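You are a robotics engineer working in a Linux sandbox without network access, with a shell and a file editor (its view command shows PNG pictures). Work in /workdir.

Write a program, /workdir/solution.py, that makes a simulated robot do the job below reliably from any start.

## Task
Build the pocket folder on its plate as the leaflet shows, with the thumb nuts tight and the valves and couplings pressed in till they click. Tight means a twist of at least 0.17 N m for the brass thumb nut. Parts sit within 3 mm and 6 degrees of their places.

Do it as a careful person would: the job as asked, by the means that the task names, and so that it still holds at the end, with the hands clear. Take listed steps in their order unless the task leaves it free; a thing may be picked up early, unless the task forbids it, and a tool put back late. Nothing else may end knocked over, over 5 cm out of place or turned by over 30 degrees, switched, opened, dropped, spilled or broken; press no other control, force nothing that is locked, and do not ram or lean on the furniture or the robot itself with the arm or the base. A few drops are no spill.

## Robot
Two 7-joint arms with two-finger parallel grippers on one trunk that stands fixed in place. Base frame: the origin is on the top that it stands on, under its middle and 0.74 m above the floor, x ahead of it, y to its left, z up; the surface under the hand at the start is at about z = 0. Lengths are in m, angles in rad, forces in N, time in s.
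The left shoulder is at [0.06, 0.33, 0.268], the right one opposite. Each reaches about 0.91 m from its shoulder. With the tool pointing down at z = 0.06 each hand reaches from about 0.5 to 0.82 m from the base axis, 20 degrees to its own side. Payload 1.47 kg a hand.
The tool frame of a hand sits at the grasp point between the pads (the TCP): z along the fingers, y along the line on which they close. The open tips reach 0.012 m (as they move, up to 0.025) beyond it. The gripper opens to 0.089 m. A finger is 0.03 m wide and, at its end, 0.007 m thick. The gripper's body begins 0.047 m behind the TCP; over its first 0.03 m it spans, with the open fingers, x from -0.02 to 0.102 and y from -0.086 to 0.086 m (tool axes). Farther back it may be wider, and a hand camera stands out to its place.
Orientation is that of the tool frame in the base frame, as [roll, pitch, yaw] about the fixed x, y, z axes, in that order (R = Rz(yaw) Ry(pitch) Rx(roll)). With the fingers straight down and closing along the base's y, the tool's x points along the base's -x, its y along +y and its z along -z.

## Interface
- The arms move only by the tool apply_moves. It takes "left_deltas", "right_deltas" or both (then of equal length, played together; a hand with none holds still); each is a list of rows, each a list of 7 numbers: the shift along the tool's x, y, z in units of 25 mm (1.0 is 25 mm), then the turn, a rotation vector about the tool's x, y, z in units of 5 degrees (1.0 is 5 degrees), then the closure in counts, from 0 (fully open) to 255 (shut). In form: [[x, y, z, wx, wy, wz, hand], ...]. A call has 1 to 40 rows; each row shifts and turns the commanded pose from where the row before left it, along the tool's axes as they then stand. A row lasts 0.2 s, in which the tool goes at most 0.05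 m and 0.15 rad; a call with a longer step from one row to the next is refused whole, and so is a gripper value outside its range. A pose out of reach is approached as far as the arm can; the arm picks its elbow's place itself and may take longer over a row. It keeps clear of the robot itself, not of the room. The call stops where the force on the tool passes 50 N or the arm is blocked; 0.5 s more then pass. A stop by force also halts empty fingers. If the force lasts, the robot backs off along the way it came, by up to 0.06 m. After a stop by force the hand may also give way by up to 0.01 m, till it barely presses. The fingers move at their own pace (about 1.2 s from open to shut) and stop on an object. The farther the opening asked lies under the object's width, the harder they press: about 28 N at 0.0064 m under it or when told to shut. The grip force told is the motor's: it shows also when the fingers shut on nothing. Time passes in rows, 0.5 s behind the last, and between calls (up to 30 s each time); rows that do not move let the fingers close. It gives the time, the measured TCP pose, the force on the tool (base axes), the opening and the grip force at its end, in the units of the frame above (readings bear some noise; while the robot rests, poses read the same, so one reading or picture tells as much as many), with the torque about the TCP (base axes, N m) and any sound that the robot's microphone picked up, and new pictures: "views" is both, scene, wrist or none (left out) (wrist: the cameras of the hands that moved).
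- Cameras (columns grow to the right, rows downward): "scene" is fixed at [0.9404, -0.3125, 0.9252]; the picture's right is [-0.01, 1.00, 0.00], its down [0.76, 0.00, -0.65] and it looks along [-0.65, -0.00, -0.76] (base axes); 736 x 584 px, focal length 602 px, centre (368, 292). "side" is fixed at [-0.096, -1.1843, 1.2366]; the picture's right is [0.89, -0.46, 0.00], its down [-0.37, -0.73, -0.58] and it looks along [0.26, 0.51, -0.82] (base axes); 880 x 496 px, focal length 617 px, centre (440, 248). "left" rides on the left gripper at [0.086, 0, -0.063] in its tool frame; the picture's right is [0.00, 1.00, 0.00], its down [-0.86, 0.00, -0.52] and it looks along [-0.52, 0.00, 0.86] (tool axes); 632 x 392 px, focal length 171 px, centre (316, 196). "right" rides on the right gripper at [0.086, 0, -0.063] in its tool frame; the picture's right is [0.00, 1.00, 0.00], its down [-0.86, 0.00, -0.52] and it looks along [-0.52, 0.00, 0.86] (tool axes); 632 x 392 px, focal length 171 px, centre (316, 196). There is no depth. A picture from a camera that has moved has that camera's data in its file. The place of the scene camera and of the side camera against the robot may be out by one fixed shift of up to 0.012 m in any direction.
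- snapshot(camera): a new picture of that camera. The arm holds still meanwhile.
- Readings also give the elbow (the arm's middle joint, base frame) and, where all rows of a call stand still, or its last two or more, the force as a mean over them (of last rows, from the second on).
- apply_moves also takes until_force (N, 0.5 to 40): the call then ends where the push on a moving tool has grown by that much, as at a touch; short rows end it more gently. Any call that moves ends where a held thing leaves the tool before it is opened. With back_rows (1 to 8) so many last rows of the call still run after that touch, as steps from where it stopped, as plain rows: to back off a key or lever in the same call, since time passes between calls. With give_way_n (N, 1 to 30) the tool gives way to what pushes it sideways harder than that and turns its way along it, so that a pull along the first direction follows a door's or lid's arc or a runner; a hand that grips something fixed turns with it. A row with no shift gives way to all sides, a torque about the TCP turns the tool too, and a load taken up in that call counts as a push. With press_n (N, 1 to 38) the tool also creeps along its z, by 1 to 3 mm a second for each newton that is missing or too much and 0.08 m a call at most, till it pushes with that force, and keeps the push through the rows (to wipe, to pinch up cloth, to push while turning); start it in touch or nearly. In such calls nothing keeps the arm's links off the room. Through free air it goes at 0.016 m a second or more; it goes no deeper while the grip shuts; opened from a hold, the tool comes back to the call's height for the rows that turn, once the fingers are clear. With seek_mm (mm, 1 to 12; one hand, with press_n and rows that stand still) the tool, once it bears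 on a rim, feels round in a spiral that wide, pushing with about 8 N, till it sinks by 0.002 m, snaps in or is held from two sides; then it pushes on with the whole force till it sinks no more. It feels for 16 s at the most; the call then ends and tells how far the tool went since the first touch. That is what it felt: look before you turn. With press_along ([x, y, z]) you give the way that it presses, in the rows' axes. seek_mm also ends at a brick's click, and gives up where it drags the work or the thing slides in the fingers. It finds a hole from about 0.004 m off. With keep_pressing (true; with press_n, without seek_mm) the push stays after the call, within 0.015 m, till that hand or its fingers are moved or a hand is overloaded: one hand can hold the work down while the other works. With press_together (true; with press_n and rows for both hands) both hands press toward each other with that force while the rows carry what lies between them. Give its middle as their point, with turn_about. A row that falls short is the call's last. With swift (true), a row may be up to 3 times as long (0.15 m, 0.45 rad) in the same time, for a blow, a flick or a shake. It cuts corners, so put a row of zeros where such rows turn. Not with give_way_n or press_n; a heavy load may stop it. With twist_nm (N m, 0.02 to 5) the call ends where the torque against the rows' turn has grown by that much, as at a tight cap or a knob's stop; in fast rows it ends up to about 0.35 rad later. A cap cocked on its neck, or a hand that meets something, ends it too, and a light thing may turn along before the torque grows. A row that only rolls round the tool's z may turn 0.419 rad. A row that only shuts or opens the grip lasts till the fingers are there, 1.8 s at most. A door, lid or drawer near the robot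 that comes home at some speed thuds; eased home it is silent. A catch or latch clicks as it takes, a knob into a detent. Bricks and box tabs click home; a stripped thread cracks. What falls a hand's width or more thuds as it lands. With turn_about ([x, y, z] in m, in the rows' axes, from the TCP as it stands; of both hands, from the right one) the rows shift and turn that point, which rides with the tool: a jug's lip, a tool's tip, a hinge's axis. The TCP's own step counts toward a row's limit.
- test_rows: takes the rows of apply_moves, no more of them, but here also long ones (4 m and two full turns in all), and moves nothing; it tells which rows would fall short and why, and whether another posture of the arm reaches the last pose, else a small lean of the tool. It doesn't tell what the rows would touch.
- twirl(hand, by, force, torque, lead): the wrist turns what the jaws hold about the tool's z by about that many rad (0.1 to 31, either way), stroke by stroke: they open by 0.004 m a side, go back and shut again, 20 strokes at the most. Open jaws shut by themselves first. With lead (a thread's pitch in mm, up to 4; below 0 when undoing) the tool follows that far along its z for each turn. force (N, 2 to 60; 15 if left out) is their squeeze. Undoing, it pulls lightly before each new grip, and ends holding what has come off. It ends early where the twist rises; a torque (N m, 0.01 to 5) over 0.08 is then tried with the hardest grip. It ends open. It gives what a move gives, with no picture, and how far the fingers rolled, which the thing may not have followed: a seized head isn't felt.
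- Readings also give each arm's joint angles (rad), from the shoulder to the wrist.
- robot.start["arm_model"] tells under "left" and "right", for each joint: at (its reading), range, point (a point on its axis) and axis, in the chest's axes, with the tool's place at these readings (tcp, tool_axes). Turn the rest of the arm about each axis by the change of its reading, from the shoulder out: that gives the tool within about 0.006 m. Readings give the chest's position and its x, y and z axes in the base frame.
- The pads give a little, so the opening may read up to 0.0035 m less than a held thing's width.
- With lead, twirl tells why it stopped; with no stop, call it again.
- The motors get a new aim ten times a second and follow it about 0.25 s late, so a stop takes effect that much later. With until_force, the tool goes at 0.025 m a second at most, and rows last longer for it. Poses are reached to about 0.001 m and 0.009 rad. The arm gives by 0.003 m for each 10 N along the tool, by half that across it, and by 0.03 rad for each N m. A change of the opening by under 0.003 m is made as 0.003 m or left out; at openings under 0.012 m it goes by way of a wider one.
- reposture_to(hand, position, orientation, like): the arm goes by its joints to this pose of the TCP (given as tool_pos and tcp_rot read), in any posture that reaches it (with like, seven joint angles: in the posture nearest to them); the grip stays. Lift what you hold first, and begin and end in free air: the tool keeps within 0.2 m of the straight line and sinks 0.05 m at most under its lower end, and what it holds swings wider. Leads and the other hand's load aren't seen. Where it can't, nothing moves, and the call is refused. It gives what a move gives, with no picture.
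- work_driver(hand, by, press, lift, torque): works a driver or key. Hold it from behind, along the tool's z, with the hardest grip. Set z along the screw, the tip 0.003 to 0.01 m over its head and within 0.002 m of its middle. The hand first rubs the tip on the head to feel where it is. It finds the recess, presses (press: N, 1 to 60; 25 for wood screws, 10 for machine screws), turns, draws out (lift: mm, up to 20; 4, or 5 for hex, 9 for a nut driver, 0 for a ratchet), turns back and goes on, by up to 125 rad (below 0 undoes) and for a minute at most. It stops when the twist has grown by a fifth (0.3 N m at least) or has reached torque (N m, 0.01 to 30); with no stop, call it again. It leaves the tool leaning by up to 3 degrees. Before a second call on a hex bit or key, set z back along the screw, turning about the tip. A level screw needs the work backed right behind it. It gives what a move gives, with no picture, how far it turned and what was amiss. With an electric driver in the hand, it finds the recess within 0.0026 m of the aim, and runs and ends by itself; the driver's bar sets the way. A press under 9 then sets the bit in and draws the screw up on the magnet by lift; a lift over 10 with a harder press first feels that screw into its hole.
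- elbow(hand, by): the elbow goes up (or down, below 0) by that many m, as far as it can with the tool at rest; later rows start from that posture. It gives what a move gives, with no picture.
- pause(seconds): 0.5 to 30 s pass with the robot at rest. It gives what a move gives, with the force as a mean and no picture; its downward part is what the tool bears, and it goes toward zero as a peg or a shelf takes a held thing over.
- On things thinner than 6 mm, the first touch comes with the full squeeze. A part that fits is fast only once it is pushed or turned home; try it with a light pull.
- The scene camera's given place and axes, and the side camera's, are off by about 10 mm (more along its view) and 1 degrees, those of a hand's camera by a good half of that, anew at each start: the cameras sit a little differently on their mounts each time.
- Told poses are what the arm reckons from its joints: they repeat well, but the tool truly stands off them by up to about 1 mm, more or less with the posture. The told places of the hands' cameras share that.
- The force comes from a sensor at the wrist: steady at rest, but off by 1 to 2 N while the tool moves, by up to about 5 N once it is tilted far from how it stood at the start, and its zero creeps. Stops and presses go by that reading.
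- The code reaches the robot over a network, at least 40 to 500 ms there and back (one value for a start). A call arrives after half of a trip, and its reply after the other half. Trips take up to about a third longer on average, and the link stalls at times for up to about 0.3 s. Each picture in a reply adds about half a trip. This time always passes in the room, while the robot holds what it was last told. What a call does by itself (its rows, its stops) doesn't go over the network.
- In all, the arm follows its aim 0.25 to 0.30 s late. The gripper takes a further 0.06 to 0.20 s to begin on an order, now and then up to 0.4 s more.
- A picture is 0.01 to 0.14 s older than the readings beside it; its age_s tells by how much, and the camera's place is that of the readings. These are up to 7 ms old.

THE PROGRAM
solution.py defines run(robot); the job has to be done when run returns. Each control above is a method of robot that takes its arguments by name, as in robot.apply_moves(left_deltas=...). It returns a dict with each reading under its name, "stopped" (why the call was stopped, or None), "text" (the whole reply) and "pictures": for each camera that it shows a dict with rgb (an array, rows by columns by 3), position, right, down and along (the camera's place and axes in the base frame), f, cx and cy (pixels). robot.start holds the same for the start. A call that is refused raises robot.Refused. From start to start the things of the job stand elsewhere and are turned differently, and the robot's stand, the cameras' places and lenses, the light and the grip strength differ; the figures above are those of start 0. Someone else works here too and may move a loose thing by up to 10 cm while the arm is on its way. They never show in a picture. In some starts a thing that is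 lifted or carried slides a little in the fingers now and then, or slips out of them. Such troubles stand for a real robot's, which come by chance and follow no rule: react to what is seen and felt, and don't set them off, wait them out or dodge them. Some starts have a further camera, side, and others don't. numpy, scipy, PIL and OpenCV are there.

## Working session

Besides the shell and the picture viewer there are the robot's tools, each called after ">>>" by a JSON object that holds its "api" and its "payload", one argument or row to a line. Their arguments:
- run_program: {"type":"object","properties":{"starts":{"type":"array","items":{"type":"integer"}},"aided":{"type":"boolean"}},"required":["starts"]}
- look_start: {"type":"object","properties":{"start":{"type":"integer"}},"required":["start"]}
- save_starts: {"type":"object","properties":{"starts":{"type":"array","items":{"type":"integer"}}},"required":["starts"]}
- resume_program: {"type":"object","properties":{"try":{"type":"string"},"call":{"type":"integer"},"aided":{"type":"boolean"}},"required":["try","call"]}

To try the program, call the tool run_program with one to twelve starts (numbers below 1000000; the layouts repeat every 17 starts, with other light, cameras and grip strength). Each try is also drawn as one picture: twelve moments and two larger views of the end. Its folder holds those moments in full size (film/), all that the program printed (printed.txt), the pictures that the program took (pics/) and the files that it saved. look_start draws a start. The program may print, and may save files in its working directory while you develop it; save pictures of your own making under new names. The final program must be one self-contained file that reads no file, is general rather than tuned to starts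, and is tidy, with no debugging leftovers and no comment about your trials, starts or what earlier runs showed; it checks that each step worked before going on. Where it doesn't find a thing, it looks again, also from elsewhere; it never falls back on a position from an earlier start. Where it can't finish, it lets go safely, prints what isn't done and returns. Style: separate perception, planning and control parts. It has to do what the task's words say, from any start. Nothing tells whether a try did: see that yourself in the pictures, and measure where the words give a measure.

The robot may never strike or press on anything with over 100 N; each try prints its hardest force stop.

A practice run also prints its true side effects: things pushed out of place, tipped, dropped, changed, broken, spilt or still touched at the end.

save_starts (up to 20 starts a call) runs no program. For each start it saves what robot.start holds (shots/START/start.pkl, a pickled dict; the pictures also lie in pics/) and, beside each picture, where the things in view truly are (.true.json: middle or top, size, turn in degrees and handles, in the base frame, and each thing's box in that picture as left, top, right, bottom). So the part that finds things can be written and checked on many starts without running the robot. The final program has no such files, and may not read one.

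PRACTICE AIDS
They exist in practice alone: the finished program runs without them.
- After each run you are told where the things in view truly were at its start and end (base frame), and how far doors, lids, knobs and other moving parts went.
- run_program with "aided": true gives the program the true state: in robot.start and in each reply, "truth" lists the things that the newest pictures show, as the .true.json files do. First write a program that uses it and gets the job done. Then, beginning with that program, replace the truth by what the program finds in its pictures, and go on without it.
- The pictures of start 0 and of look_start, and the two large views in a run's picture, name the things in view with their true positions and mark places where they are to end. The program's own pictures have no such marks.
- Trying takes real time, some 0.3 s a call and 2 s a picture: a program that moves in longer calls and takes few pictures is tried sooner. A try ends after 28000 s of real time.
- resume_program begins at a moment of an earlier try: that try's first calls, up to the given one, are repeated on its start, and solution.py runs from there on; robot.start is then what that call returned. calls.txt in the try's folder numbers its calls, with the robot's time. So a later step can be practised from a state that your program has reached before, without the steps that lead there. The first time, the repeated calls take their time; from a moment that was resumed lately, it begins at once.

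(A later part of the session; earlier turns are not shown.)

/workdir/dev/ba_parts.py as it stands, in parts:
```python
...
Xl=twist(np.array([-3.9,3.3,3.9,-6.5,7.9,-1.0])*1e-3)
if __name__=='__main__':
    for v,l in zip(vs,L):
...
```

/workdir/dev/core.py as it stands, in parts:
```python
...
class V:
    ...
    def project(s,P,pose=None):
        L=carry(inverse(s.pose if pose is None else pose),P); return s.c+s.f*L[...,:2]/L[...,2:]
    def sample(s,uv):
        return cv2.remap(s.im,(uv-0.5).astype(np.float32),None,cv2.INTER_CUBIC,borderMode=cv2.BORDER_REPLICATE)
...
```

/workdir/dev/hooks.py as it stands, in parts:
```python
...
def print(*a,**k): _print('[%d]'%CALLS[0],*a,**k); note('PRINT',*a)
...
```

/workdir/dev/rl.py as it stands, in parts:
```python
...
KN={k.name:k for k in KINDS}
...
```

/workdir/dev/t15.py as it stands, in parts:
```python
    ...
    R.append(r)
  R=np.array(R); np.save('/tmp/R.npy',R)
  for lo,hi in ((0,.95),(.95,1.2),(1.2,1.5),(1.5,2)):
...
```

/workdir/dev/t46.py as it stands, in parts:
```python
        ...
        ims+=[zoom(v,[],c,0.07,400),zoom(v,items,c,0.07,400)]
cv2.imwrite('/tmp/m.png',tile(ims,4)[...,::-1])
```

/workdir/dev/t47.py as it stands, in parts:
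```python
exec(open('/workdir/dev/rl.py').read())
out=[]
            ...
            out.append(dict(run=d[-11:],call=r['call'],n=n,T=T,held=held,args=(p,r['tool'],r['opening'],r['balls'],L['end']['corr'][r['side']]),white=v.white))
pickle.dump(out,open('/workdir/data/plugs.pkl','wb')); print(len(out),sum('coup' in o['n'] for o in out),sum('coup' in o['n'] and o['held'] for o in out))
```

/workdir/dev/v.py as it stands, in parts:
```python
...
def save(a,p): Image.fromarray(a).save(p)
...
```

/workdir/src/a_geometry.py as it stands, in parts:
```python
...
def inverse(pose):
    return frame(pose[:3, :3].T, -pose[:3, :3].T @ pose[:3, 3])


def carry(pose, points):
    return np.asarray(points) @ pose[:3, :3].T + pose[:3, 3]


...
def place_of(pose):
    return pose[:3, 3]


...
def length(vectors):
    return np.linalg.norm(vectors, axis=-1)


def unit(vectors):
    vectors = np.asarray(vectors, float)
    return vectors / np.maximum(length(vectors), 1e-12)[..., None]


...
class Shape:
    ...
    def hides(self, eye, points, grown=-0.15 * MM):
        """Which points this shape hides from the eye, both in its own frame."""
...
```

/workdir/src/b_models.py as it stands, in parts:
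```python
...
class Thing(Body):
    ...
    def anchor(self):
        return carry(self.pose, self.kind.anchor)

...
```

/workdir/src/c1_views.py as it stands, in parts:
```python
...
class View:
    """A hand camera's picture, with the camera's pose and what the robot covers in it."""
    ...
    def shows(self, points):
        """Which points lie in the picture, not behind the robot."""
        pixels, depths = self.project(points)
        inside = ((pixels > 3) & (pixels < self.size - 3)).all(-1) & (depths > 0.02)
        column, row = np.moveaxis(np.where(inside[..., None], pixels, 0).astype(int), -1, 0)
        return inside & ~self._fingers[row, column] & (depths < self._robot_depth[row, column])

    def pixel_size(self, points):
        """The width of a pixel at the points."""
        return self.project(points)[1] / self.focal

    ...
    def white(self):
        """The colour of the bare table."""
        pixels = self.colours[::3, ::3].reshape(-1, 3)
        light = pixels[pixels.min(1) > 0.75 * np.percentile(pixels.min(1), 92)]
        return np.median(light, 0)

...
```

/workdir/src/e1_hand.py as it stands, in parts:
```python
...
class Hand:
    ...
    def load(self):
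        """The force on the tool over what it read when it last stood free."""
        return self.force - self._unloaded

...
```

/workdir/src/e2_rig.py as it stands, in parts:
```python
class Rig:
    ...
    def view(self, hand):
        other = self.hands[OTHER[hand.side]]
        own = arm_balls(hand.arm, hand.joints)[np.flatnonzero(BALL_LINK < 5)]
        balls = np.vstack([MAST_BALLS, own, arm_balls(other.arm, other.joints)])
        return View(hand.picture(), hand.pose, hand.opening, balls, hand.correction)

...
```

```bash
cd /workdir && cat src/c1_views.py | sed -n 1,215p; cat src/e1_hand.py
```

```text
# =============================================================================
# Perception
# =============================================================================

class TableGrid:
    """Square cells that cover the table round the robot; rows run along x."""

    LOW, HIGH = np.array([-0.36, -1.08]), np.array([0.88, 1.08])

    def __init__(self, cell, height, low=LOW, high=HIGH):
        self.cell = cell
        xs, ys = (np.arange(a, b, cell, dtype=np.float32) for a, b in zip(low, high))
        self.points = np.stack(np.meshgrid(xs, ys, np.float32(height), indexing="ij"), -1)[:, :, 0]


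def camera_pose(picture):
    u, _, vt = np.linalg.svd(np.column_stack([picture[k] for k in ("right", "down", "along")]))
    return frame(u @ vt, picture["position"])


class View:
    """A hand camera's picture, with the camera's pose and what the robot covers in it."""

    def __init__(self, picture, tool, opening, robot_balls, correction):
        self.colours = picture["rgb"].astype(np.float32)
        self.size = np.array(self.colours.shape[1::-1])
        self.focal, self.centre = picture["f"], np.array([picture["cx"], picture["cy"]])
        self.told, self.tool, self.opening = camera_pose(picture), tool, opening
        self._robot_depth = self._depth_of(robot_balls)
        self._fields = {}
        self.correct(correction)

    def correct(self, correction):
        """Sets how the camera truly sits against its told pose."""
        self.pose = self.told @ correction
        self.eye = place_of(self.pose)
        self._fingers = np.zeros(self.size[::-1], np.uint8)
        lattice = np.array(list(itertools.product(np.linspace(-1, 1, 5), repeat=3)))
        boxes = gripper(self.opening).boxes[:VISIBLE_BOXES].at(self.tool)
        for pose, half in zip(boxes.poses, boxes.halves):
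            pixels, depths = self.project(carry(pose, lattice * half))
            hull = cv2.convexHull(np.round(pixels[depths > 0.01]).astype(np.int32))
            cv2.fillConvexPoly(self._fingers, hull, 1)
        self._fingers = cv2.dilate(self._fingers, np.ones((3, 3))) > 0

    def _depth_of(self, balls, step=4):
        columns, rows = np.meshgrid(*(np.arange(step / 2, n + step, step) for n in self.size))
        rays = np.dstack([(np.dstack([columns, rows]) - self.centre) / self.focal,
                          np.ones_like(rows)]).astype(np.float32)
        centres = carry(inverse(self.told), balls[:, :3]).astype(np.float32)
        along = unit(rays).astype(np.float32) @ centres.T
        met = (along > 0) & (length(centres) ** 2 - along ** 2 < (balls[:, 3] + 0.008) ** 2)
        depth = np.where(met, along, 9).min(2) / length(rays)
        return np.kron(depth, np.ones((step, step)))

    def project(self, points):
        local = carry(inverse(self.pose), points)
        depths = np.maximum(local[..., 2], 1e-3)
        return self.centre + self.focal * local[..., :2] / depths[..., None], depths

    def shows(self, points):
        """Which points lie in the picture, not behind the robot."""
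        pixels, depths = self.project(points)
        inside = ((pixels > 3) & (pixels < self.size - 3)).all(-1) & (depths > 0.02)
        column, row = np.moveaxis(np.where(inside[..., None], pixels, 0).astype(int), -1, 0)
        return inside & ~self._fingers[row, column] & (depths < self._robot_depth[row, column])

    def pixel_size(self, points):
        """The width of a pixel at the points."""
        return self.project(points)[1] / self.focal

    def slant(self, points):
        return np.arccos(unit(self.eye - points)[..., 2])

    def sample(self, pixels, image=None, method=cv2.INTER_LINEAR):
        return cv2.remap(self.colours if image is None else image,
                         np.clip(pixels - 0.5, -9, 9999).astype(np.float32), None, method,
                         borderMode=cv2.BORDER_REPLICATE)

    def colours_at(self, points):
        """The colours that show at a row of points, with the bare table as (1, 1, 1)."""
        return self.sample(self.project(points)[0][None])[0] / self.white

    def covered(self, hulls, points):
        """Which points lie in the picture where one of these convex sets of corners shows."""
        mask = np.zeros(self.size[::-1], np.uint8)
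        for hull in hulls:
            pixels, depths = self.project(hull)
            if depths.min() > 0.01:
                cv2.fillConvexPoly(mask, cv2.convexHull(np.round(pixels - 0.5).astype(np.int32)), 1)
        mask = cv2.dilate(mask, np.ones((3, 3)))
        return self.sample(self.project(points)[0], mask, cv2.INTER_NEAREST) > 0

    def from_above(self, grid):
        """The colours on a grid, with the bare table as (1, 1, 1), and where they are known."""
        known = self.shows(grid.points)
        colours = self.sample(self.project(grid.points)[0])
        return colours / self.white, known

    def white(self):
        """The colour of the bare table."""
        pixels = self.colours[::3, ::3].reshape(-1, 3)
        light = pixels[pixels.min(1) > 0.75 * np.percentile(pixels.min(1), 92)]
        return np.median(light, 0)

    def edge_field(self, level):
        """Per pixel how clearly an edge runs there, as a vector at twice its normal's angle."""
        if level not in self._fields:
            image = cv2.resize(self.colours / self.white, None, fx=0.5 ** level, fy=0.5 ** level,
                               interpolation=cv2.INTER_AREA)
            image = cv2.GaussianBlur(image, None, 0.6)
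            gx, gy = (cv2.Scharr(image, -1, dx, 1 - dx) / 32 for dx in (1, 0))
            xx, yy, xy = (cv2.GaussianBlur(product.mean(2), None, 0.7)
                          for product in (gx * gx, gy * gy, gx * gy))
            floor = 0.012 ** 2 + 3 * np.percentile(xx + yy, 30)
            field = np.dstack([xx - yy, 2 * xy]) / (xx + yy + floor)[..., None]
            field[cv2.resize(self._fingers.astype(np.uint8), field.shape[1::-1]) > 0] = 0
            self._fields[level] = np.pad(field[1:-1, 1:-1], ((1, 1), (1, 1), (0, 0)))
        return self._fields[level]


class Outline:
    """The edge points of a shape that a view should show, and where they fall in it."""

    def __init__(self, view, shape, pose, others=()):
        self.view = view
        eye = carry(inverse(pose), view.eye)
        weights = shape.facing(eye)[0]
        index = np.flatnonzero(weights)
        index = index[~shape.hides(eye, shape.points[index])]
        whole = weights[index].sum()
        index = index[view.shows(carry(pose, shape.points[index]))]
        for other in others:
            index = index[~other.hides(view.eye, carry(pose, shape.points[index]))]
        self.share = weights[index].sum() / whole
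        self.local, self.painted = shape.points[index], shape.painted[index]
        points = carry(pose, self.local)
        self.pixels = view.project(points)[0]
        runs = view.project(points + 0.1 * MM * shape.tangents[index] @ pose[:3, :3].T)[0] \
            - self.pixels
        self.normals = unit(runs)[:, ::-1] * (1, -1)
        self.weights = weights[index] * np.minimum(length(runs) * 10 * shape.spacing, 3)
        self.contrasts = np.zeros(len(points))

    def evidence(self, part=slice(None)):
        """How well the picture bears the edges out, from about 0 (not at all) to 1."""
        pixels, weights = self.pixels[part], self.weights[part]
        if not len(pixels):
            return 0.0
        field = self.view.sample(pixels[None], self.view.edge_field(0))[0]
        return (field * doubled(self.normals[part])).sum(1) @ weights / weights.sum()

    def weakest_half(self):
        """The evidence for the half of the edges that is borne out least."""
        if len(self.pixels) < 8:
            return 0.0
        across = ((self.pixels - self.pixels.mean(0)) * self.normals).sum(1, keepdims=True) * self.normals
        return min(self.evidence(across @ way > 0) for way in circle(1, corners=8))

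    def snap(self, reach):
        """Moves each point to the edge that the picture has within reach, and weighs it anew."""
        if not len(self.pixels):
            return self
        fine = max(1, round(reach / 5))
        steps = np.arange(-reach - 2 * fine, reach + 2.01 * fine, 0.25 * fine)
        across = self.pixels[:, None] + steps[:, None] * self.normals[:, None]
        along = self.normals[:, None, ::-1] * (0.7, -0.7) * fine
        profiles = sum(self.view.sample(across + k * along, method=cv2.INTER_CUBIC)
                       for k in (-1, 0, 1)) / (3 * self.view.white)
        profiles = ndimage.gaussian_filter1d(profiles, 1.5, axis=1)
        grey = profiles.mean(2)
        strength = np.where(self.painted[:, None],
                            grey[:, 8:-8] - (grey[:, :-16] + grey[:, 16:]) / 2,
                            length(profiles[:, 10:-6] - profiles[:, 6:-10]) / np.sqrt(3))
        before, here, after, steps = strength[:, :-2], strength[:, 1:-1], strength[:, 2:], steps[9:-9]
        peaks = np.where((here >= before) & (here > after), here, 0)
        best = np.arange(len(peaks)), (peaks * np.exp(-1.4 * (steps / reach) ** 2)).argmax(1)
        bend = np.minimum(before[best] - 2 * here[best] + after[best], -1e-6)
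        offsets = steps[best[1]] + fine * np.clip((before[best] - after[best]) / bend, -1, 1) / 8
        self.pixels = self.pixels + offsets[:, None] * self.normals
        self.weights = self.weights * np.clip((peaks[best] - 0.015) / 0.08, 0, 1)
        self.contrasts = strength.max(1).clip(0)
        return self

    def equations(self, pose, about, spread):
        """The misfits in pixels, their weights, and their slopes for twists in the given frames."""
        points = carry(pose, self.local)
        pixels, depths = self.view.project(points)
        misfits = ((pixels - self.pixels) * self.normals).sum(1)
        outward = ((pixels - self.view.centre) * self.normals).sum(1)
        pulls = np.c_[self.view.focal * self.normals, -outward] / depths[:, None] \
            @ self.view.pose[:3, :3].T
        slopes = [np.c_[pulls @ axes[:3, :3], np.cross(points - place_of(axes), pulls) @ axes[:3, :3]]
                  for axes in about]
        return misfits, self.weights / (1 + (misfits / spread) ** 2) / EDGE_NOISE ** 2, np.hstack(slopes)


EDGE_NOISE = 0.9
ON_TABLE = np.array([20 * MM, 20 * MM, 0.2 * MM, 0.3 * DEG, 0.3 * DEG, 20 * DEG])


def doubled(normals):
    x, y = normals[..., 0], normals[..., 1]
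    return np.stack([x * x - y * y, 2 * x * y], -1)


def fit(views, shape, pose, freedom=ON_TABLE, axes=None, reaches=(4, 2.5, 1.5), others=()):
    """Refines a pose on the pictures' edges.

    The freedom tells how far it may well shift along and turn about the axes.
    """
    axes = shift(carry(pose, shape.middle)) if axes is None else axes


# =============================================================================
# Control
# =============================================================================

class Setback(Exception):
    """A step didn't work; the message tells how."""


class Barred(Setback):
    """The arm can't get to a pose."""


class Lost(Setback):
    """A part is not where it should be and may lie anyhow; the guess tells where it was left."""

    def __init__(self, message, guess=None):
        super().__init__(message)
        self.guess = guess


class Hopeless(Exception):
    """A step can't be done."""


class Hand:
    """One arm with its gripper and camera.  Both hands share the newest readings."""

    ROW_SHIFT, ROW_TURN = 0.025, 5 * DEG
    GIVE = 0.3 * MM
    SQUEEZE = 7 * MM
    TOUCH = 5

    def __init__(self, robot, side, readings):
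        self.robot, self.side, self.readings = robot, side, readings
        self.arm = Linkage(side, robot.start)
        self.mount = inverse(self.pose) @ camera_pose(robot.start["pictures"][side])
        self.correction = np.eye(4)
        self.aim, self.asked = self.pose, self.opening
        self.held, self.held_width = None, 0.0
        self.trail, self._unloaded = [], np.zeros(3)

    def _read(self, name):
        return np.array(self.readings[f"{self.side}_{name}"])

    @property
    def pose(self):
        return frame(Rotation.from_euler("xyz", self._read("tcp_rot")).as_matrix(),
                     self._read("tool_pos"))

    @property
    def joints(self):
        return self._read("joint angles") * self.arm.signs

    @property
    def opening(self):
        return float(self._read("grip_width"))

    @property
    def force(self):
        return self._read("contact_force")

    @property
    def load(self):
        """The force on the tool over what it read when it last stood free."""
        return self.force - self._unloaded

    @property
    def load_pose(self):
        return self.pose @ self.held.pose

    def pose_for(self, load_pose):
        return load_pose @ inverse(self.held.pose)

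    def _note(self, reply, goal=None, slack=1.5 * MM):
        """Keeps the readings, and the commanded pose as far as it is known."""
        self.readings.update(reply)
        off = np.full(6, np.inf) if goal is None else untwist(inverse(goal) @ self.pose)
        slack += 1.5 * self.GIVE * max(length(self.force) - 2, 0)
        reached = length(off[:3]) < slack and length(off[3:]) < 10 * slack
        self.aim = goal if reached and not reply["stopped"] else self.pose
        if self.held and (self.opening < self.held_width - 2.5 * MM
                          or "left the tool" in (reply["stopped"] or "")):
            name, self.held = self.held.kind.name, None
            raise Lost(f"the {name} slipped out of the fingers")
        return reply

    def _rows(self, goal, step, roll=0.1):
        away = place_of(goal) - place_of(self.aim)
        turning = untwist(inverse(self.aim) @ goal)[3:]
        count = int(np.clip(np.ceil(max(length(away) / step, length(turning) / roll)), 1, 37))
        rows, pose = [], self.aim
        for _ in range(count):
            six = np.r_[away @ pose[:3, :3], turning] / count
            rows.append(np.r_[six[:3] / self.ROW_SHIFT, six[3:] / self.ROW_TURN])
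            pose = pose @ twist(six)
        return rows

    def _play(self, rows, goal, **options):
        closure = np.clip(255 * (1 - self.asked / FULL_OPENING), 0, 255)
        rows = [np.r_[row, closure].tolist() for row in rows]
        try:
            return self._note(self.robot.apply_moves(**{f"{self.side}_deltas": rows}, **options), goal)
        except self.robot.Refused as refusal:
            raise Setback(f"a move was refused: {refusal}") from refusal

    def move(self, goal, step=0.025, **options):
        """Goes straight to a pose and comes to rest there."""
        return self._play(self._rows(goal, step) + [np.zeros(6)] * 2, goal, **options)

    def reach(self, goal, step=0.025, **options):
        """Like move, through free air: not to get there is a setback."""
        for _ in range(3):
            if self.move(goal, step, **options)["stopped"]:
                raise Setback(f"the {self.side} hand met something on its way")
            if self.aim is goal:
                self._unloaded = self.force
                return
        raise Barred(f"the {self.side} hand fell short of its goal")

    def touch(self, goal):
        """Goes slowly toward a pose till something is met; tells whether something was."""
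        start, way = self.aim, unit(place_of(goal) - place_of(self.aim))
        stopped = self.move(goal, 2.5 * MM, until_force=self.TOUCH)["stopped"] or ""
        if "row's line" in stopped:
            self.aim = shift(way * (way @ (place_of(self.pose) - place_of(start)))) @ start
        return bool(stopped)

    def set_opening(self, opening):
        if abs(opening - self.asked) > MM:
            self.asked = opening
            self._play([np.zeros(6)], self.aim)

    def shut_on(self, width):
        """Shuts the fingers as on a thing of that width, and tells where they have stopped."""
        self.set_opening(width - self.SQUEEZE)
        if self.opening > width + 2 * MM:
            self._play([np.zeros(6)] * 4, self.aim)
        return self.opening

    def squeeze(self, width):
        if not -4 * MM < self.shut_on(width) - width < 2 * MM:
            raise Setback(f"the fingers shut to {self.opening / MM:.1f} mm, not {width / MM:.1f} mm")

    def grasp(self, kind, grip, planned):
        """Takes hold of a thing with a grip that was planned for the given pose of the tool."""
        self.squeeze(grip.width)
        along_pads = untwist(inverse(self.pose) @ planned) * (1, 0, 1, 0, 1, 0)
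        self.held = Thing(kind, twist(along_pads) @ inverse(grip.tool))
        self.held_width = self.opening

    def let_go(self, opening):
        self.held = None
        self.set_opening(opening)

    def go_by_joints(self, joints):
        goal = self.arm.tool(joints)[0]
        reply = self.robot.reposture_to(hand=self.side, position=place_of(goal).tolist(),
                                        orientation=Rotation.from_matrix(goal[:3, :3]).as_euler("xyz").tolist(),
                                        like=(joints * self.arm.signs).tolist())
        self.trail[:0] = [joints, self.joints]
        return self._note(reply, goal, slack=8 * MM)

    def feel_round(self, radius):
        """Feels for a pin under the held thing with a light pressure, then takes that off again."""
        self._play([np.zeros(6)] * 5, None, press_n=9, press_along=(-self.pose[2, :3]).tolist(),
                   seek_mm=radius / MM)
        self.aim = raised(self.pose, -self.GIVE * max(self.load[2], 0))
        self.move(self.pose)

    def push(self, force, lowest):
        """Pushes straight down, up to a force and not below a height; tells whether it clicked.

        The arm gives way sideways under the load, so each step also steers it back.
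        """
        line, aim, clicked = self.pose, self.aim, False
        while not clicked and self.load[2] < force and self.pose[2, 3] > lowest:
            line = shift(self.GIVE / 3 * self.load * (1, 1, 0)) @ line
            back = (place_of(line) - place_of(self.pose)) * (1, 1, 0)
            upright = line[:3, :3] @ self.pose[:3, :3].T
            self.aim, aim = aim, frame(upright @ aim[:3, :3], place_of(aim) + back - 1.5 * MM * Z)
            reply = self.move(aim)
            clicked = "heard: snap" in reply["text"] or "heard: click" in reply["text"]
            if reply["stopped"]:
                return clicked
        self.aim = aim
        self.move(self.pose)
        return clicked

    def roll(self, goal, **options):
        """Turns about the fingers' direction to a pose; tells whether the call ran to its end."""
        rise = self._rows(raised(self.aim, goal[2, 3] - self.aim[2, 3]), 0.025)
        angle = untwist(inverse(self.aim) @ goal)[5]
        count = int(np.ceil(abs(angle) / 0.3 + 1e-6))
        rows = [np.r_[0, 0, 0, 0, 0, angle / count / self.ROW_TURN]] * count
        return not self._play(rise + rows + [np.zeros(6)], goal, **options)["stopped"]

    def picture(self):
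        reply = self.robot.snapshot(camera=self.side)
        return reply["pictures"][self.side]
```

```bash
cd /workdir && cat > dev/t48.py <<'EOF'
exec(open('/workdir/dev/rl.py').read())
import sys
D=pickle.load(open('/workdir/data/plugs.pkl','rb'))
def mk(o):
    v=View(*o['args']); v.__dict__['white']=o['white']; return v
def strip(v,k,T,half=27,w=12,res=0.25):
    c=carry(T,(0,0,k.anchor[2])); a=T[:3,2]; s=unit(np.cross(a,v.eye-c))
    us=np.arange(-half,half,res)*MM; ws=np.arange(-w,w,res)*MM
    P=c+us[None,:,None]*a+ws[:,None,None]*s
    return v.sample(v.project(P)[0],method=cv2.INTER_CUBIC)
if __name__=='__main__':
    sel=[i for i,o in enumerate(D) if sys.argv[1] in o['n'] and o['held']==(sys.argv[2]=='h')]
    sel=sel[int(sys.argv[3]):int(sys.argv[4])]
    ims=[]
    for i in sel:
        o=D[i]; v=mk(o); k=KN[o['n']]
        im=np.clip(strip(v,k,o['T'],res=0.3),0,255).astype(np.uint8).copy()
        cv2.putText(im,'%d %.2f'%(i,v.pixel_size(place_of(o['T']))/MM),(2,10),0,0.35,(0,0,255),1); ims.append(im)
    while len(ims)%8: ims.append(ims[0]*0)
    cv2.imwrite('/tmp/m.png',np.vstack([np.hstack(ims[j:j+8]) for j in range(0,len(ims),8)])[...,::-1]); print(len(sel))
EOF
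OMP_NUM_THREADS=1 python dev/t48.py coup l 110 222
```

```text
111
```

View /tmp/m.png

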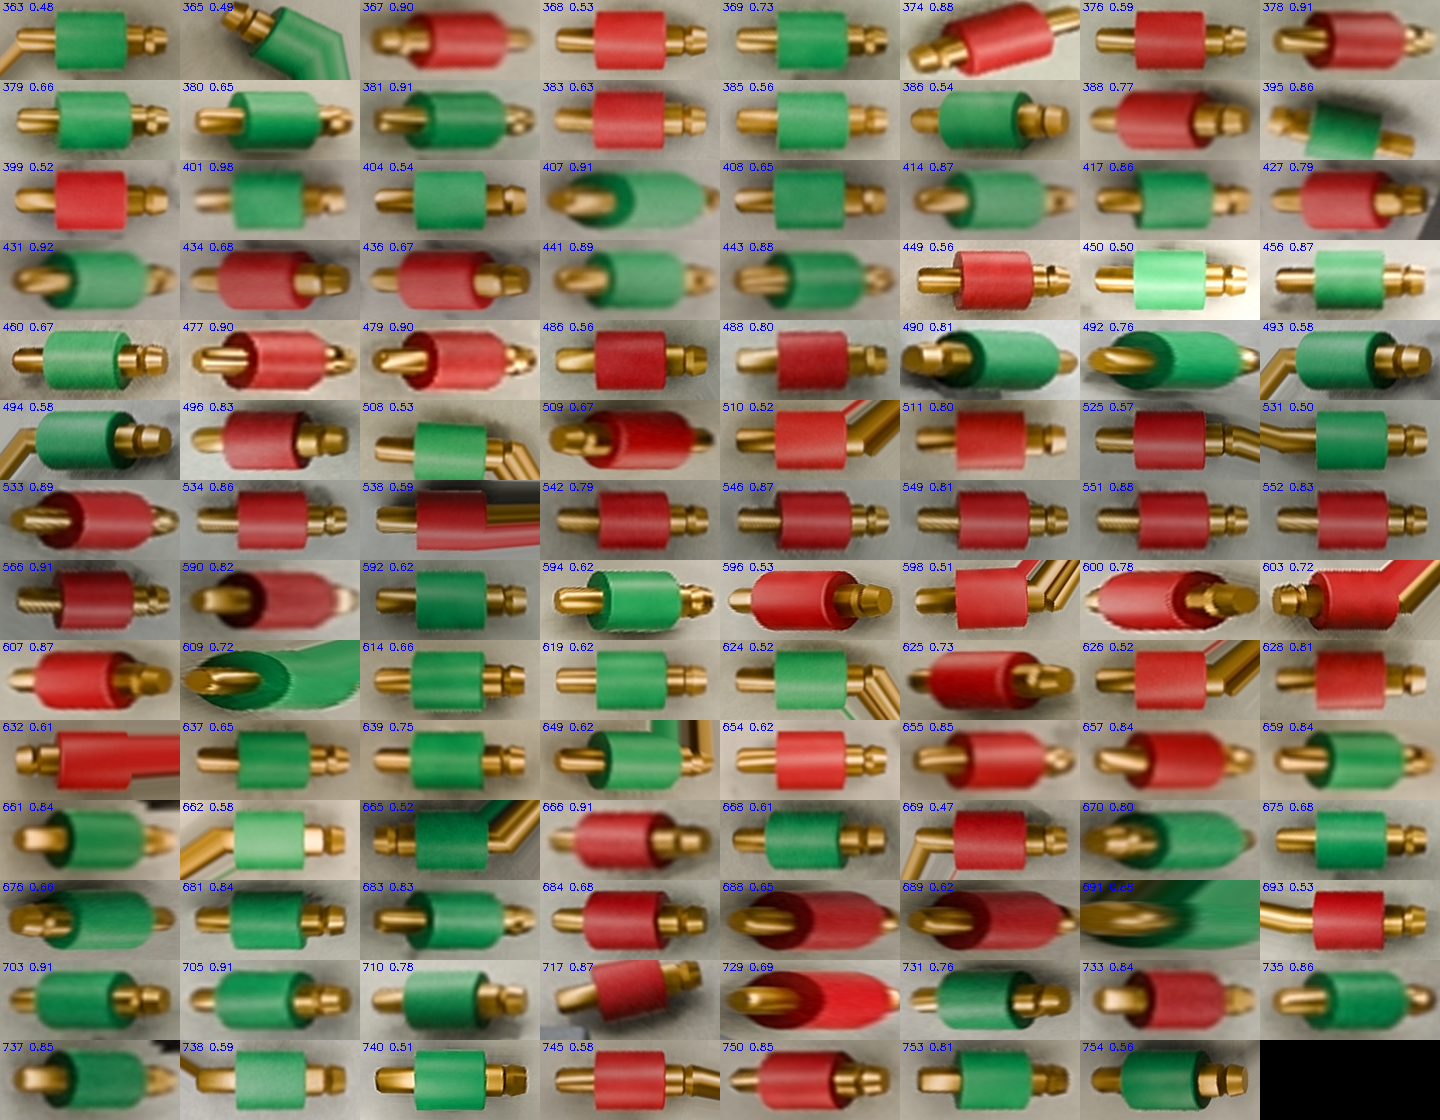

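```bash
cd /workdir && cat > dev/t49.py <<'EOF'
__name__='x'
exec(open('/workdir/dev/t48.py').read())
def rough(view,k,T,others=()):
    out=[]
    eye=carry(inverse(T),view.eye); a0=np.arctan2(eye[1],eye[0])
    ang=a0+np.linspace(-65,65,9)*DEG; d=np.linspace(3.5,10,14)*MM
    for z,r in ((-d,4.0*MM),(k.shoulder+d,4.0*MM)):
        P=np.stack(np.broadcast_arrays(r*np.cos(ang)[:,None],r*np.sin(ang)[:,None],z[None]),-1)
        W=carry(T,P)
        ok=view.shows(W)&~k.shape.hides(eye,(P*(1.25,1.25,1)).reshape(-1,3)).reshape(P.shape[:2])
        g=np.log(view.sample(view.project(W)[0],method=cv2.INTER_CUBIC).mean(2)/view.white.mean()+0.1)
        rows=ok.all(1)
        if rows.sum()<4: out.append(np.nan); continue
        g=g[rows]; A=np.vander(np.linspace(-1,1,len(d)),2)
        res=g-g@A@np.linalg.pinv(A)
        out.append(np.sqrt((res**2).mean()))
    return out
R=[]
for i,o in enumerate(D):
    if 'coup' not in o['n']: continue
    v=mk(o); k=KN[o['n']]; T=o['T']
    s,n=rough(v,k,T); sl=unit(v.eye-place_of(T))@T[:3,2]
    R.append((i,o['held'],v.pixel_size(place_of(T))/MM,length(v.eye-carry(T,k.anchor))/MM,sl,s,n,np.log(n/s)))
R=np.array(R); np.save('/tmp/R.npy',R)
for h in (0,1):
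    r=R[R[:,1]==h]; print('held',h,len(r),'nan',np.isnan(r[:,7]).sum(), np.histogram(r[~np.isnan(r[:,7]),7],[-3,-1,-0.6,-0.3,0,0.3,0.6,1,1.5,4])[0])
r=R[~np.isnan(R[:,7])]; r=r[np.argsort(r[:,7])][:56]; ims=[]
for row in r:
    o=D[int(row[0])]; im=np.clip(strip(mk(o),KN[o['n']],o['T'],res=0.3),0,255).astype(np.uint8).copy()
    cv2.putText(im,'%d %s %.0f sl%.2f r%.2f'%(row[0],'H' if row[1] else '',row[3],row[4],row[7]),(2,10),0,0.35,(0,0,255),1); ims.append(im)
cv2.imwrite('/tmp/m.png',np.vstack([np.hstack(ims[j:j+8]) for j in range(0,len(ims),8)])[...,::-1])
EOF
OMP_NUM_THREADS=1 python dev/t49.py; cat src/c3_scene.py
```

```text
held 0 221 nan 53 [ 1  2  1  4  3  7  8 46 96]
held 1 61 nan 20 [ 1  0  0  0  1  3  1  4 31]


class Scene:
    """What is known of the table: the fixtures, the loose parts and the fitted ones."""

    SURE = 6
    HALF_TABLE = (0.42, 0.68)

    def __init__(self, feet):
        self.feet = [Body(FOOT, planar(x, y, 0)) for x, y, _ in feet]
        self.feet.append(Body(MAST_FOOT, np.eye(4)))
        self.plate = self.leaflet = None
        self.loose, self.fitted, self.suspects = [], [], []
        self.ground = [place_of(foot.pose)[:2] for foot in self.feet]
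        self.grid = TableGrid(0.04, 0.007)
        self.unseen = np.ones(self.grid.points.shape[:2], bool)

    @property
    def fixtures(self):
        return self.feet + [body for body in (self.plate, self.leaflet) if body] + self.fitted

    @property
    def floors(self):
        return [self.plate] + self.sure(RACK)

    def bodies(self, but=None):
        return [body for body in self.fixtures + self.loose if body is not but]

    def obstacles(self, but=None):
        room = [Body(SURROUNDINGS, self.plate.pose)] if self.plate else []
        return Boxes.joined([body.boxes for body in self.bodies(but) + self.suspects + room])

    def wanted(self, kind):
        return kind.count - sum(thing.kind is kind for thing in self.fitted)

    def at_hand(self, kind):
        """The loose things of a kind that are best borne out, no more than there can be."""
        things = [thing for thing in self.loose if thing.kind is kind]
        return sorted(things, key=lambda thing: -thing.support)[:self.wanted(kind)]

    def is_sure(self, thing):
        """Whether a thing is borne out well; a plug must have been seen from close by."""
        if thing.kind in PLUGS:
            return thing.inspected and thing.support > 5 * self.SURE
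        return thing.support > self.SURE

    def sure(self, kind):
        return [thing for thing in self.at_hand(kind) if self.is_sure(thing)]

    def certain(self):
        return [thing for kind in KINDS for thing in self.at_hand(kind) if thing.support > self.SURE]

    def forget(self, thing):
        self.loose = [other for other in self.loose if other is not thing]

    def adopt(self, thing):
        """Takes in a thing that is known for certain, in place of what seemed to lie there."""
        core = lambda body: carry(body.pose, body.kind.core)
        self.loose = [other for other in self.loose if thing.boxes.distances(core(other)).min() > 0
                      and other.boxes.distances(core(thing)).min() > 0] + [thing]
        thing.inspected, thing.support = True, max(thing.support, 10 * self.SURE)

    def observe(self, view, around=None, reach=0.16):
        """Brings the loose things up to date with a view, or with its part round a point."""
        low, high = (TableGrid.LOW, TableGrid.HIGH) if around is None \
            else (around[:2] - reach, around[:2] + reach)
        amiss = [thing for thing in self.loose if not thing.lies_as_usual]
        found = detect(view, self.fixtures + amiss, low, high)
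        for old in list(self.loose):
            if old in amiss or not ((old.middle[:2] > low).all() and (old.middle[:2] < high).all()):
                continue
            new = next((new for new in found if new.kind is old.kind
                        and length(new.anchor - old.anchor) < 15 * MM), None)
            if new:
                found.remove(new)
                self._merge(old, new)
            else:
                self._check(view, old)
        for new in found:
            rivals = [old for old in self.loose
                      if covers(view.eye, old, new) or covers(view.eye, new, old)]
            if all(new.support > old.support for old in rivals):
                self.loose = [old for old in self.loose if old not in rivals] + [new]
        solid = Boxes.joined([thing.boxes for thing in self.loose if thing.support > 10 * self.SURE])
        self.loose = [thing for thing in self.loose if thing.support > 5 * self.SURE
                      or thing.boxes.gaps(solid, MM).min() > -MM]
        self.ground += [thing.middle[:2] for thing in self.loose if thing.support > 3 * self.SURE]
        if around is None:
            self._note_seen(view)

    def confirm(self, view, thing):
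        """Measures a thing anew in a close view; tells whether it shows where it should."""
        self.observe(view, thing.middle)
        if thing not in self.loose:
            return False
        evidence, pose = best_fit(view, thing.shape, [thing.pose], others=self.bodies(but=thing),
                                  freedom=lying_play(thing.kind, thing.pose))
        if evidence < thing.kind.chance * (1 if thing.lies_as_usual else 0.75):
            self.forget(thing)
            return False
        thing.pose = by_its_ring([view], thing.kind, pose)
        thing.pixel = min(thing.pixel, view.pixel_size(thing.middle))
        return True

    @staticmethod
    def _merge(old, new):
        moved = length(new.anchor - old.anchor) > 3 * new.pixel + 2 * MM
        sharper = new.pixel < 1.2 * old.pixel and new.inspected >= old.inspected
        if sharper or (moved and new.support > 2 * Scene.SURE):
            old.pose, old.evidence, old.pixel = new.pose, new.evidence, new.pixel
            old.inspected = new.inspected or (old.inspected and not moved)
        old.support += new.support

    def _check(self, view, old):
        """Looks whether a thing is still there, and forgets it if it plainly isn't."""
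        others = self.bodies(but=old)
        outline = Outline(view, old.shape, old.pose, others)
        pixel = view.pixel_size(old.middle)
        if outline.share < 0.7 or pixel > max(1.6 * MM, old.pixel) \
                or view.slant(old.middle) > 52 * DEG:
            return
        new = recognise(view, old.kind, [old.pose], old.kind.tones, others)
        if new:
            self._merge(old, new)
        elif outline.evidence() < 0.4 * old.kind.chance and pixel < max(1.2 * old.pixel, 1.25 * MM) \
                or pixel < 0.6 * old.pixel:
            self.loose.remove(old)
        else:
            old.support = old.support / 2 - 2
            if old.support < 0:
                self.loose.remove(old)

    def is_open_table(self, point):
        """Whether a point lies within the arms' reach and clear of the robot's own feet."""
        gaps = Boxes.joined([foot.boxes for foot in self.feet]).distances(point[None])
        return gaps.min() > 0.015 and min(length(point - foot.middle) for foot in self.feet) < 0.72

    def forget_seen(self):
        self.unseen[:] = True

    def _note_seen(self, view):
        points = self.grid.points.reshape(-1, 3).astype(float)
        seen = view.shows(points) & (view.pixel_size(points) < 1.8 * MM) \
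            & (view.slant(points) < 52 * DEG)
        for body in self.feet + [self.leaflet]:
            seen &= ~body.hides(view.eye, points)
        self.unseen &= ~seen.reshape(self.unseen.shape)

    def next_spot(self, centre, radius, side_sign):
        """Where most of the table round a centre is still unseen, or None."""
        points = self.grid.points
        away = length(points[..., :2] - centre[:2])
        behind = carry(inverse(self.leaflet.pose), points)
        on_table = (np.abs(carry(inverse(self.plate.pose), points))[..., :2] < self.HALF_TABLE).all(-1)
        likely = on_table * np.exp(-(away / radius) ** 2) \
            * ((behind[..., 0] < 0) | (np.abs(behind[..., 1]) > 0.22))
        gain = ndimage.gaussian_filter(likely * self.unseen, 2.5, mode="constant") * self.unseen
        if gain.max() < 0.02:
            return None
        gain[points[..., 1] * side_sign < -0.1] *= 0.3
        spot = points.reshape(-1, 3)[gain.argmax()].astype(float)
        self.unseen &= length(points - spot) > 0.09
        return spot

    def free_spots(self, but=None):
        """Places on the table with the free room round each."""
        points = self.grid.points.reshape(-1, 3).astype(float)
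        ground = np.vstack(self.ground + [carry(self.plate.pose, PLATE.corners)[:, :2]])
        points = points[Delaunay(ground).find_simplex(points[:, :2]) >= 0]
        return points * (1, 1, 0), self.obstacles(but).distances(points).min(0)
```

View /tmp/m.png

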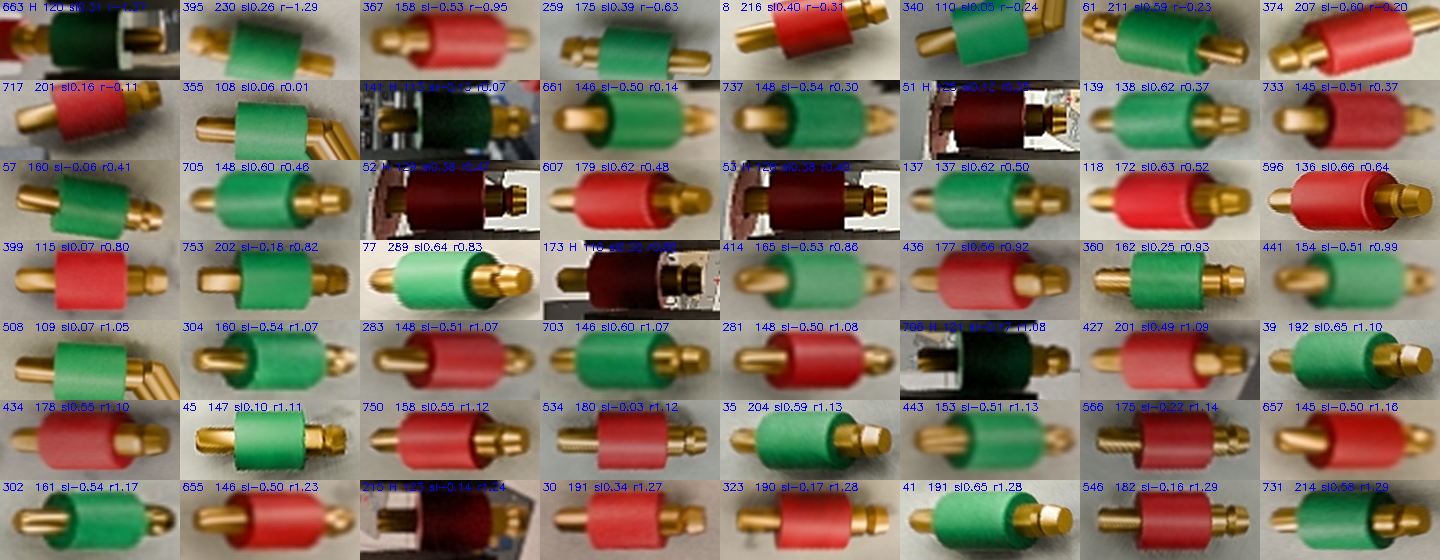

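```bash
cd /workdir && sed -n 95,150p src/c2b_strays.py; sed -n 335,367p src/b_models.py; grep -n "def lookouts" -A32 src/d3_transfers.py; grep -n "def overheads" -A22 src/d3_transfers.py; grep -n "def way_stations" -A30 src/d3_transfers.py
```

```text
def free_guesses(views, kind, spot):
    """Poses of a thing near a spot that is turned in any way, the likeliest first."""
    centred = shift(-kind.shape.middle)
    turnings = np.array([turn(Z, yaw) @ turn_onto(down, -Z) for down in kind.slants()
                         for yaw in yaws_of(kind, down, 10 * DEG)])
    scores, places = 0, []
    for view in views:
        shifts, level = search_steps(view, kind, spot, 8 * MM + 0.25 * kind.shape.radius)
        found = search(view, kind.shape, shift(spot) @ turnings @ centred, shifts, level)
        scores = scores + found.max(1)
        places.append(spot + shifts[found.argmax(1)])
    while scores.max() > 0:
        best = scores.argmax()
        yield shift(meeting_point([view.eye for view in views], [each[best] for each in places])) \
            @ turnings[best] @ centred
        scores[(turnings * turnings[best]).sum((1, 2)) > 2 + 2 * np.cos(16 * DEG)] = -np.inf


def settled(thing, floors):
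    """A thing's pose if it lay flat on its lowest face, and on a slab or the table."""
    face = max(thing.kind.faces, key=lambda face: face @ thing.down)
    pose = shift(thing.middle) @ turn_onto(thing.pose[:3, :3] @ face, -Z) @ shift(-thing.middle) @ thing.pose
    return raised(pose, floor_at(floors, thing.middle) - Body(thing.shape, pose).floor)


def unspun(kind, pose):
    """The same pose of a round thing, spun about its axis till its x points down."""
    return pose @ turn(Z, heading(-pose[2, :2])) if kind.is_round else pose


def examine(views, kind, spot, floors, others):
    """The thing of a kind that views from several sides bear out best near a spot, or None."""
    def refined(pose, freedom=ANYHOW, reaches=(4, 2.5, 1.5), near=nearby(others, kind, spot)):
        return borne_out(views, kind, unspun(kind, fit(views, kind.shape, pose, freedom, reaches=reaches,
                                                       others=near)), near)

    def best(things):
        return sorted((thing for thing in things if not is_sunk(kind.shape, thing.pose, floors, 4 * MM)),
                      key=lambda thing: -thing.support)

    poses = (pose for pose in free_guesses(views, kind, spot) if not is_sunk(kind.shape, pose, floors, 8 * MM))
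    rough = best(refined(pose, reaches=(6, 3), near=()) for pose in itertools.islice(poses, 24))
    poses = [thing.pose for thing in rough[:5]]
    centre = shift(kind.anchor * Z if kind in PLUGS else kind.shape.middle)
    poses += [pose @ centre @ turn(axis, np.pi) @ inverse(centre) for pose in poses[:1] for axis in (X, Y, Z)]
    for thing in best(map(refined, poses))[:1]:
        flat = settled(thing, floors)
        flat = refined(flat, lying_play(kind, flat))
        if flat.support > 0.9 * thing.support:
            thing = flat
        elif thing.floor > floor_at(floors, thing.middle) + 2 * MM:
            thing.evidence -= 0.05
        thing.pose = by_its_ring(views, kind, thing.pose)
        return thing
    return None
    @property
    def top(self):
        return carry(self.pose, self.shape.corners)[:, 2].max()

    def hides(self, eye, points, grown=0.0):
        back = inverse(self.pose)
        return self.shape.hides(carry(back, eye), carry(back, points), grown)


class Thing(Body):
    """A part, with the evidence and pixel size of its best view and the support of all views."""

    def __init__(self, kind, pose, evidence=0.0, pixel=np.inf, support=0.0):
        super().__init__(kind.shape, pose)
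        self.kind, self.evidence, self.pixel, self.support = kind, evidence, pixel, support
        self.inspected = pixel < 0.75 * MM

    @property
    def anchor(self):
        return carry(self.pose, self.kind.anchor)

    @property
    def down(self):
        return -self.pose[2, :3]

    @property
    def lean(self):
        """How far it is turned out of the way in which it usually lies."""
        return angle_between(self.down, self.kind.down)

    @property
    def lies_as_usual(self):
        return self.lean < 3 * DEG and self.floor < 3 * MM
238:    def lookouts(self, side, opening, mount, spot, distance, near, yaws, tilts, overhead):
239-        """Postures in which the hand's camera faces a spot or is right over it, the best first."""
240-        space = self.space(side, opening, self.scene.obstacles())
241-        found = []
242-        for (rank, tilt), yaw in itertools.product(enumerate(tilts), yaws):
243-            camera = pointing(yaw, tilt) @ mount
244-            eye = spot + distance * (Z if overhead else -camera[:3, 2])
245-            pose = shift(eye - place_of(camera)) @ pointing(yaw, tilt)
246-            if len(found) < 12 and space.tool_room(pose)[0] > 0.02:
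247-                found += [(cost + 0.6 * min(rank, 1) + self._doubt(side, joints), joints)
248-                          for cost, joints in itertools.islice(space.postures(pose, near), 1)]
249-        return [joints for _, joints in by_cost(found)]
250-
251-    def _station(self, side, approach, load, obstacles, near):
252-        """How an arm gets down along an approach from the height at which it travels, or None."""
253-        key = side, approach.opening, (np.round([*approach.pose.flat, *approach.back], 4) + 0).tobytes()
254-        if key not in self._stations:
255-            space = self.space(side, approach.opening, obstacles, load, daring=self._daring)
256-            self._stations[key] = self._way_down(side, space, approach, near)
257-        return self._stations[key]
258-
259-    def _way_down(self, side, space, approach, near):
260-        hover = shift(approach.back) @ approach.pose
261-        top = space.load.at(approach.pose).tops().max() if space.load else 0
262-        rise = max(max(TRAVEL_HEIGHT, top) - space.tool.at(hover).floors().min(), 0) * Z
263-        ways = [[shift(share * (rise + retreat * self.away_from_other(side, hover))) @ hover
264-                 for share in (0, 0.33, 0.67, 1)] for retreat in (0, 0.03, 0.06)]
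265-        ways = [way for way in ways
266-                if space.tool.at(way).gaps(space.obstacles, space.LIMIT).min() > 2 * MM]
267-        lows = space.postures(approach.pose, near, space.SHY_AT_WORK)
268-        way_in = [shift(share * approach.back) @ approach.pose for share in (0.25, 0.5, 0.75)]
269-        found = []
270-        for cost, low in itertools.islice(lows, 4 if ways else 0):
329:    def overheads(self, thing, height, opening, postures):
330-        """The stations at which the fingertips, pointing down, stand so high over a fitted thing's origin."""
331-        obstacles = self.scene.obstacles(but=thing)
332-        tool = raised(shift(place_of(thing.pose)), height + tip_reach(opening))
333-        approaches = [Approach(0, tool @ pointing(yaw), HOVER * Z, opening) for yaw in ALL_YAWS]
334-        return self._least_daring(lambda: by_cost(
335-            station for side, near in postures.items()
336-            for station in self._stations_for(side, approaches, None, obstacles, near)))
337-
338-    def turnings(self, nut, postures):
339-        """The stations from which a nut can be turned, each with how far the hand may roll either way."""
340-        obstacles, opening = self.scene.obstacles(but=nut), NUT_WIDTH + 10 * MM
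341-        found = []
342-        for station in self.overheads(nut, NUT_GRIP, opening, postures):
343-            space = self.space(station.side, opening, obstacles)
344-            rolls = np.arange(1, 7) * 0.2
345-            joints = station.low + np.outer(np.r_[rolls, -rolls], np.eye(7)[6])
346-            gaps = space.tool.at(space.arm.tool(joints)).gaps(obstacles, space.LIMIT)
347-            free = (space.arm_room(joints) > 3 * MM) & (np.abs(joints[:, 6]) < 2.8) \
348-                & (gaps.reshape(len(joints), -1)[:, :FINGER_BOXES].min(1) > MM) \
349-                & (gaps.reshape(len(joints), -1)[:, FINGER_BOXES:].min(1) > 8 * MM)
350-            roll = 0.2 * np.cumprod(free.reshape(2, -1).all(0)).sum()
351-            found += [(station.cost + 1.5 / roll, station, roll)] if roll else []
118:def way_stations(thing):
119-    """The directions that may be down next as a thing is turned to lie as usual, the best first.
120-
121-    With each goes whether it is only worth taking if the last step can follow from there.
122-    A thing that is let go leaning drops the rest of the way.
123-    """
124-    kind = thing.kind
125-    axis = unit(untwist(turn_onto(kind.down, thing.down))[3:])
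126-    leaning = [(carry(turn(axis, angle * DEG), kind.down), False) for angle in (25, 45, 60)]
127-    stations = [(kind.down, False)]
128-    if thing.lean > 60 * DEG:
129-        stations += leaning[:1] + [(end, True) for end in kind.ends]
130-    if thing.lean > 100 * DEG:
131-        stations += leaning[1:]
132-    return stations + [(thing.down, False)] * int(thing.lean > 30 * DEG)
133-
134-
135-def elbow_room(pose, back, opening, obstacles):
136-    """What is left of the gripper's margins, 4 mm at most, on its way from a hover to a pose."""
137-    boxes = gripper(opening).boxes
138-    margins = np.where(np.arange(len(boxes.poses)) < FINGER_BOXES, 0.7 * MM, 4 * MM)
139-    if (boxes.at(pose).floors() < margins).any():
140-        return -np.inf
141-    room = 4 * MM
142-    for shares in ([0], [0.15, 0.35, 0.65, 1]):
143-        if room > -MM:
144-            gaps = boxes.at([shift(share * back) @ pose for share in shares]).gaps(obstacles, 8 * MM)
145-            room = min(room, (gaps.reshape(len(shares), -1) - margins).min())
146-    return room
147-
148-
```

```bash
cd /workdir && cat dev/lg.sh; grep -n -i "83\.\|8[0-9] N" runs/037_start95/*.txt | cut -c1-220 | tail -5; ls runs/037_start95; tail -3 runs/037_start95/calls.txt
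```

```text
#!/bin/bash
# lg.sh run start fromcall tocall ; T=1 keeps torques
awk -v a=${3:-0} -v b=${4:-99999} '$1 ~ /^[0-9]+$/ {c=$1} c>=a && c<=b' runs/$(printf %03d $1)_start$2/log.txt | sed -E -e 's/<fit<job//; s/<job<run//; s/; the commanded pose.*//; s/apply //; s/, /,/g; s/ \((left|right) hand\)//; s/the force on the tool changed by as much as was asked/touch/; s/<_install//; s/ +/ /g' | if [ -z "$T" ]; then sed -e 's/ T \[[^]]*\]//'; else cat; fi | cut -c1-${W:-170}
runs/037_start95/log.txt:924:734 1391s l repos travel<park<use [377.1 483.9 259.1] F [0.1, 0.3, 0.8] T [-0.08, -0.01, 0.01] w 0.0212 q [-0.883, -0.356, 0.506, 2.258, -0.068, 1.319, -0.361]
runs/037_start95/log.txt:955:762 1439s r repos travel<arrive<_go_to [356.3  -4.4 183.9] F [-0.5, -0.2, 0.2] T [0.05, -0.02, 0.04] w 0.026 q [1.714, 0.627, -0.738, 1.648, -0.262, 1.667, 1.506]
runs/037_start95/log.txt:966:772 1457s r repos travel<arrive<_bring [356.1  -4.3 183.6] F [-0.4, -0.4, 0.9] T [0.17, 0.0, 0.03] w 0.014 q [1.707, 0.625, -0.73, 1.648, -0.265, 1.67, 1.508]
runs/037_start95/log.txt:1442:1153 2061s r repos travel<park<use [  89.7 -683.   396. ] F [-0.6, 0.3, 0.0] T [-0.05, -0.09, -0.01] w 0.0324 q [-1.543, -0.433, 0.082, 1.988, -0.044, 1.538, 0.023]
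runs/037_start95/log.txt:1644:1329 2318s l apply set_opening<shut_on<_press_home [400.5  77.7  91.7] F [-0.5, 0.8, 3.5] T [0.04, -0.02, 0.01] w 0.008 stopped in row 1 (left hand): the force on the tool passed its limit a
calls.txt
film
film.png
log.pkl
log.txt
pics
printed.txt
solution.py
src_used
1344 2336.9 s apply_moves
1345 2339.6 s reposture_to
1346 2342.3 s reposture_to
```

```bash
cd /workdir && W=200 dev/lg.sh 37 95 1322 1333; sed -n 1644p runs/037_start95/log.txt | cut -c150-500; cat runs/037_start95/printed.txt | tail -8; grep -n "def tip_reach" -A8 src/*.py; grep -h "shut_on<_press_home" runs/03[0-7]*/log.txt | awk '{print $11, $(16), $17}' | tr -d ']' | sort -n | tail -12
```

```text
1322 2306s l push<_press_home<_plug_in [399.3 81. 90.5] F [-1.6,1.4,45.1] w 0.008
1323 2307s l push<_press_home<_plug_in [399.2 81.2 90.4] F [-0.9,-0.3,1.1] w 0.008
 # push False height 8.6
1324 2308s l set_opening<_press_home<_plug_in [399.3 81.3 90.5] F [-0.3,0.3,0.6] w 0.0315
1325 2310s l _press_home<_plug_in [399.9 80.3 126.3] F [-0.4,0.1,0.5] w 0.0315
1326 2312s l repos travel<arrive<_press_home [399.5 80.3 125.8] F [-0.3,0.3,0.7] w 0.0315 q [1.855,-0.031,-1.22,2.372,-0.04,0.78,-0.384]
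1327 2314s l reach<arrive<_press_home [399.4 80.2 125.8] F [-0.3,0.3,0.8] w 0.0315
1328 2316s l reach<_press_home<_plug_in [399.7 80.2 87.7] F [-0.2,0.3,0.8] w 0.0315
1329 2318s l set_opening<shut_on<_press_home [400.5 77.7 91.7] F [-0.5,0.8,3.5] w 0.008 stopped in row 1: the force on the tool passed its limit at 83 N (the readings are from after the stop)
1330 2319s l push<_press_home<_plug_in [400.8 77.5 91.7] F [-1.9,1.8,7.7] w 0.008
1331 2320s l push<_press_home<_plug_in [401. 77.6 91.7] F [-1.7,1.5,9.2] w 0.008
1332 2321s l push<_press_home<_plug_in [401.5 77.5 91.5] F [-2.0,1.0,13.9] w 0.008
1333 2323s l push<_press_home<_plug_in [401.4 77.5 91.4] F [-0.1,0.4,14.6] w 0.008
 the force on the tool passed its limit at 83 N (the readings are from after the stop); the commanded pose is now the measured one
[127] long bar: it doesn't lie where it was seen
[831] valve: it has been laid down and must be looked at anew
[1046] red coupling: the left hand fell short of its goal
[1344] Stopped: a green coupling stands in its hole but doesn't click.
[1346] Not done: the green coupling.
[1346] fitted 20, clock 2342 cpu 142 real 2555 views 107
src/b_models.py:17:def tip_reach(opening):
src/b_models.py-18-    """How far the fingertips reach beyond the TCP; they swing on 55 mm links."""
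src/b_models.py-19-    return np.sqrt(55 ** 2 - (opening / MM / 2 - 8.95) ** 2) * MM - 30 * MM
src/b_models.py-20-
src/b_models.py-21-
src/b_models.py-22-@functools.lru_cache(maxsize=None)
src/b_models.py-23-def _gripper(opening_mm):
src/b_models.py-24-    half, tip = opening_mm / 2, tip_reach(opening_mm * MM) / MM
src/b_models.py-25-    shape = Shape()
0.3, 0.04 w
0.4, -0.02 w
0.4, -0.02 w
0.5, -0.01 w
0.5, 0.0 w
0.6, 0.0 w
0.6, 0.01 w
0.7, -0.03 w
0.8, 0.01 w
0.9, 0.01 w
1.1, 0.01 w
1.1, 0.03 w
```

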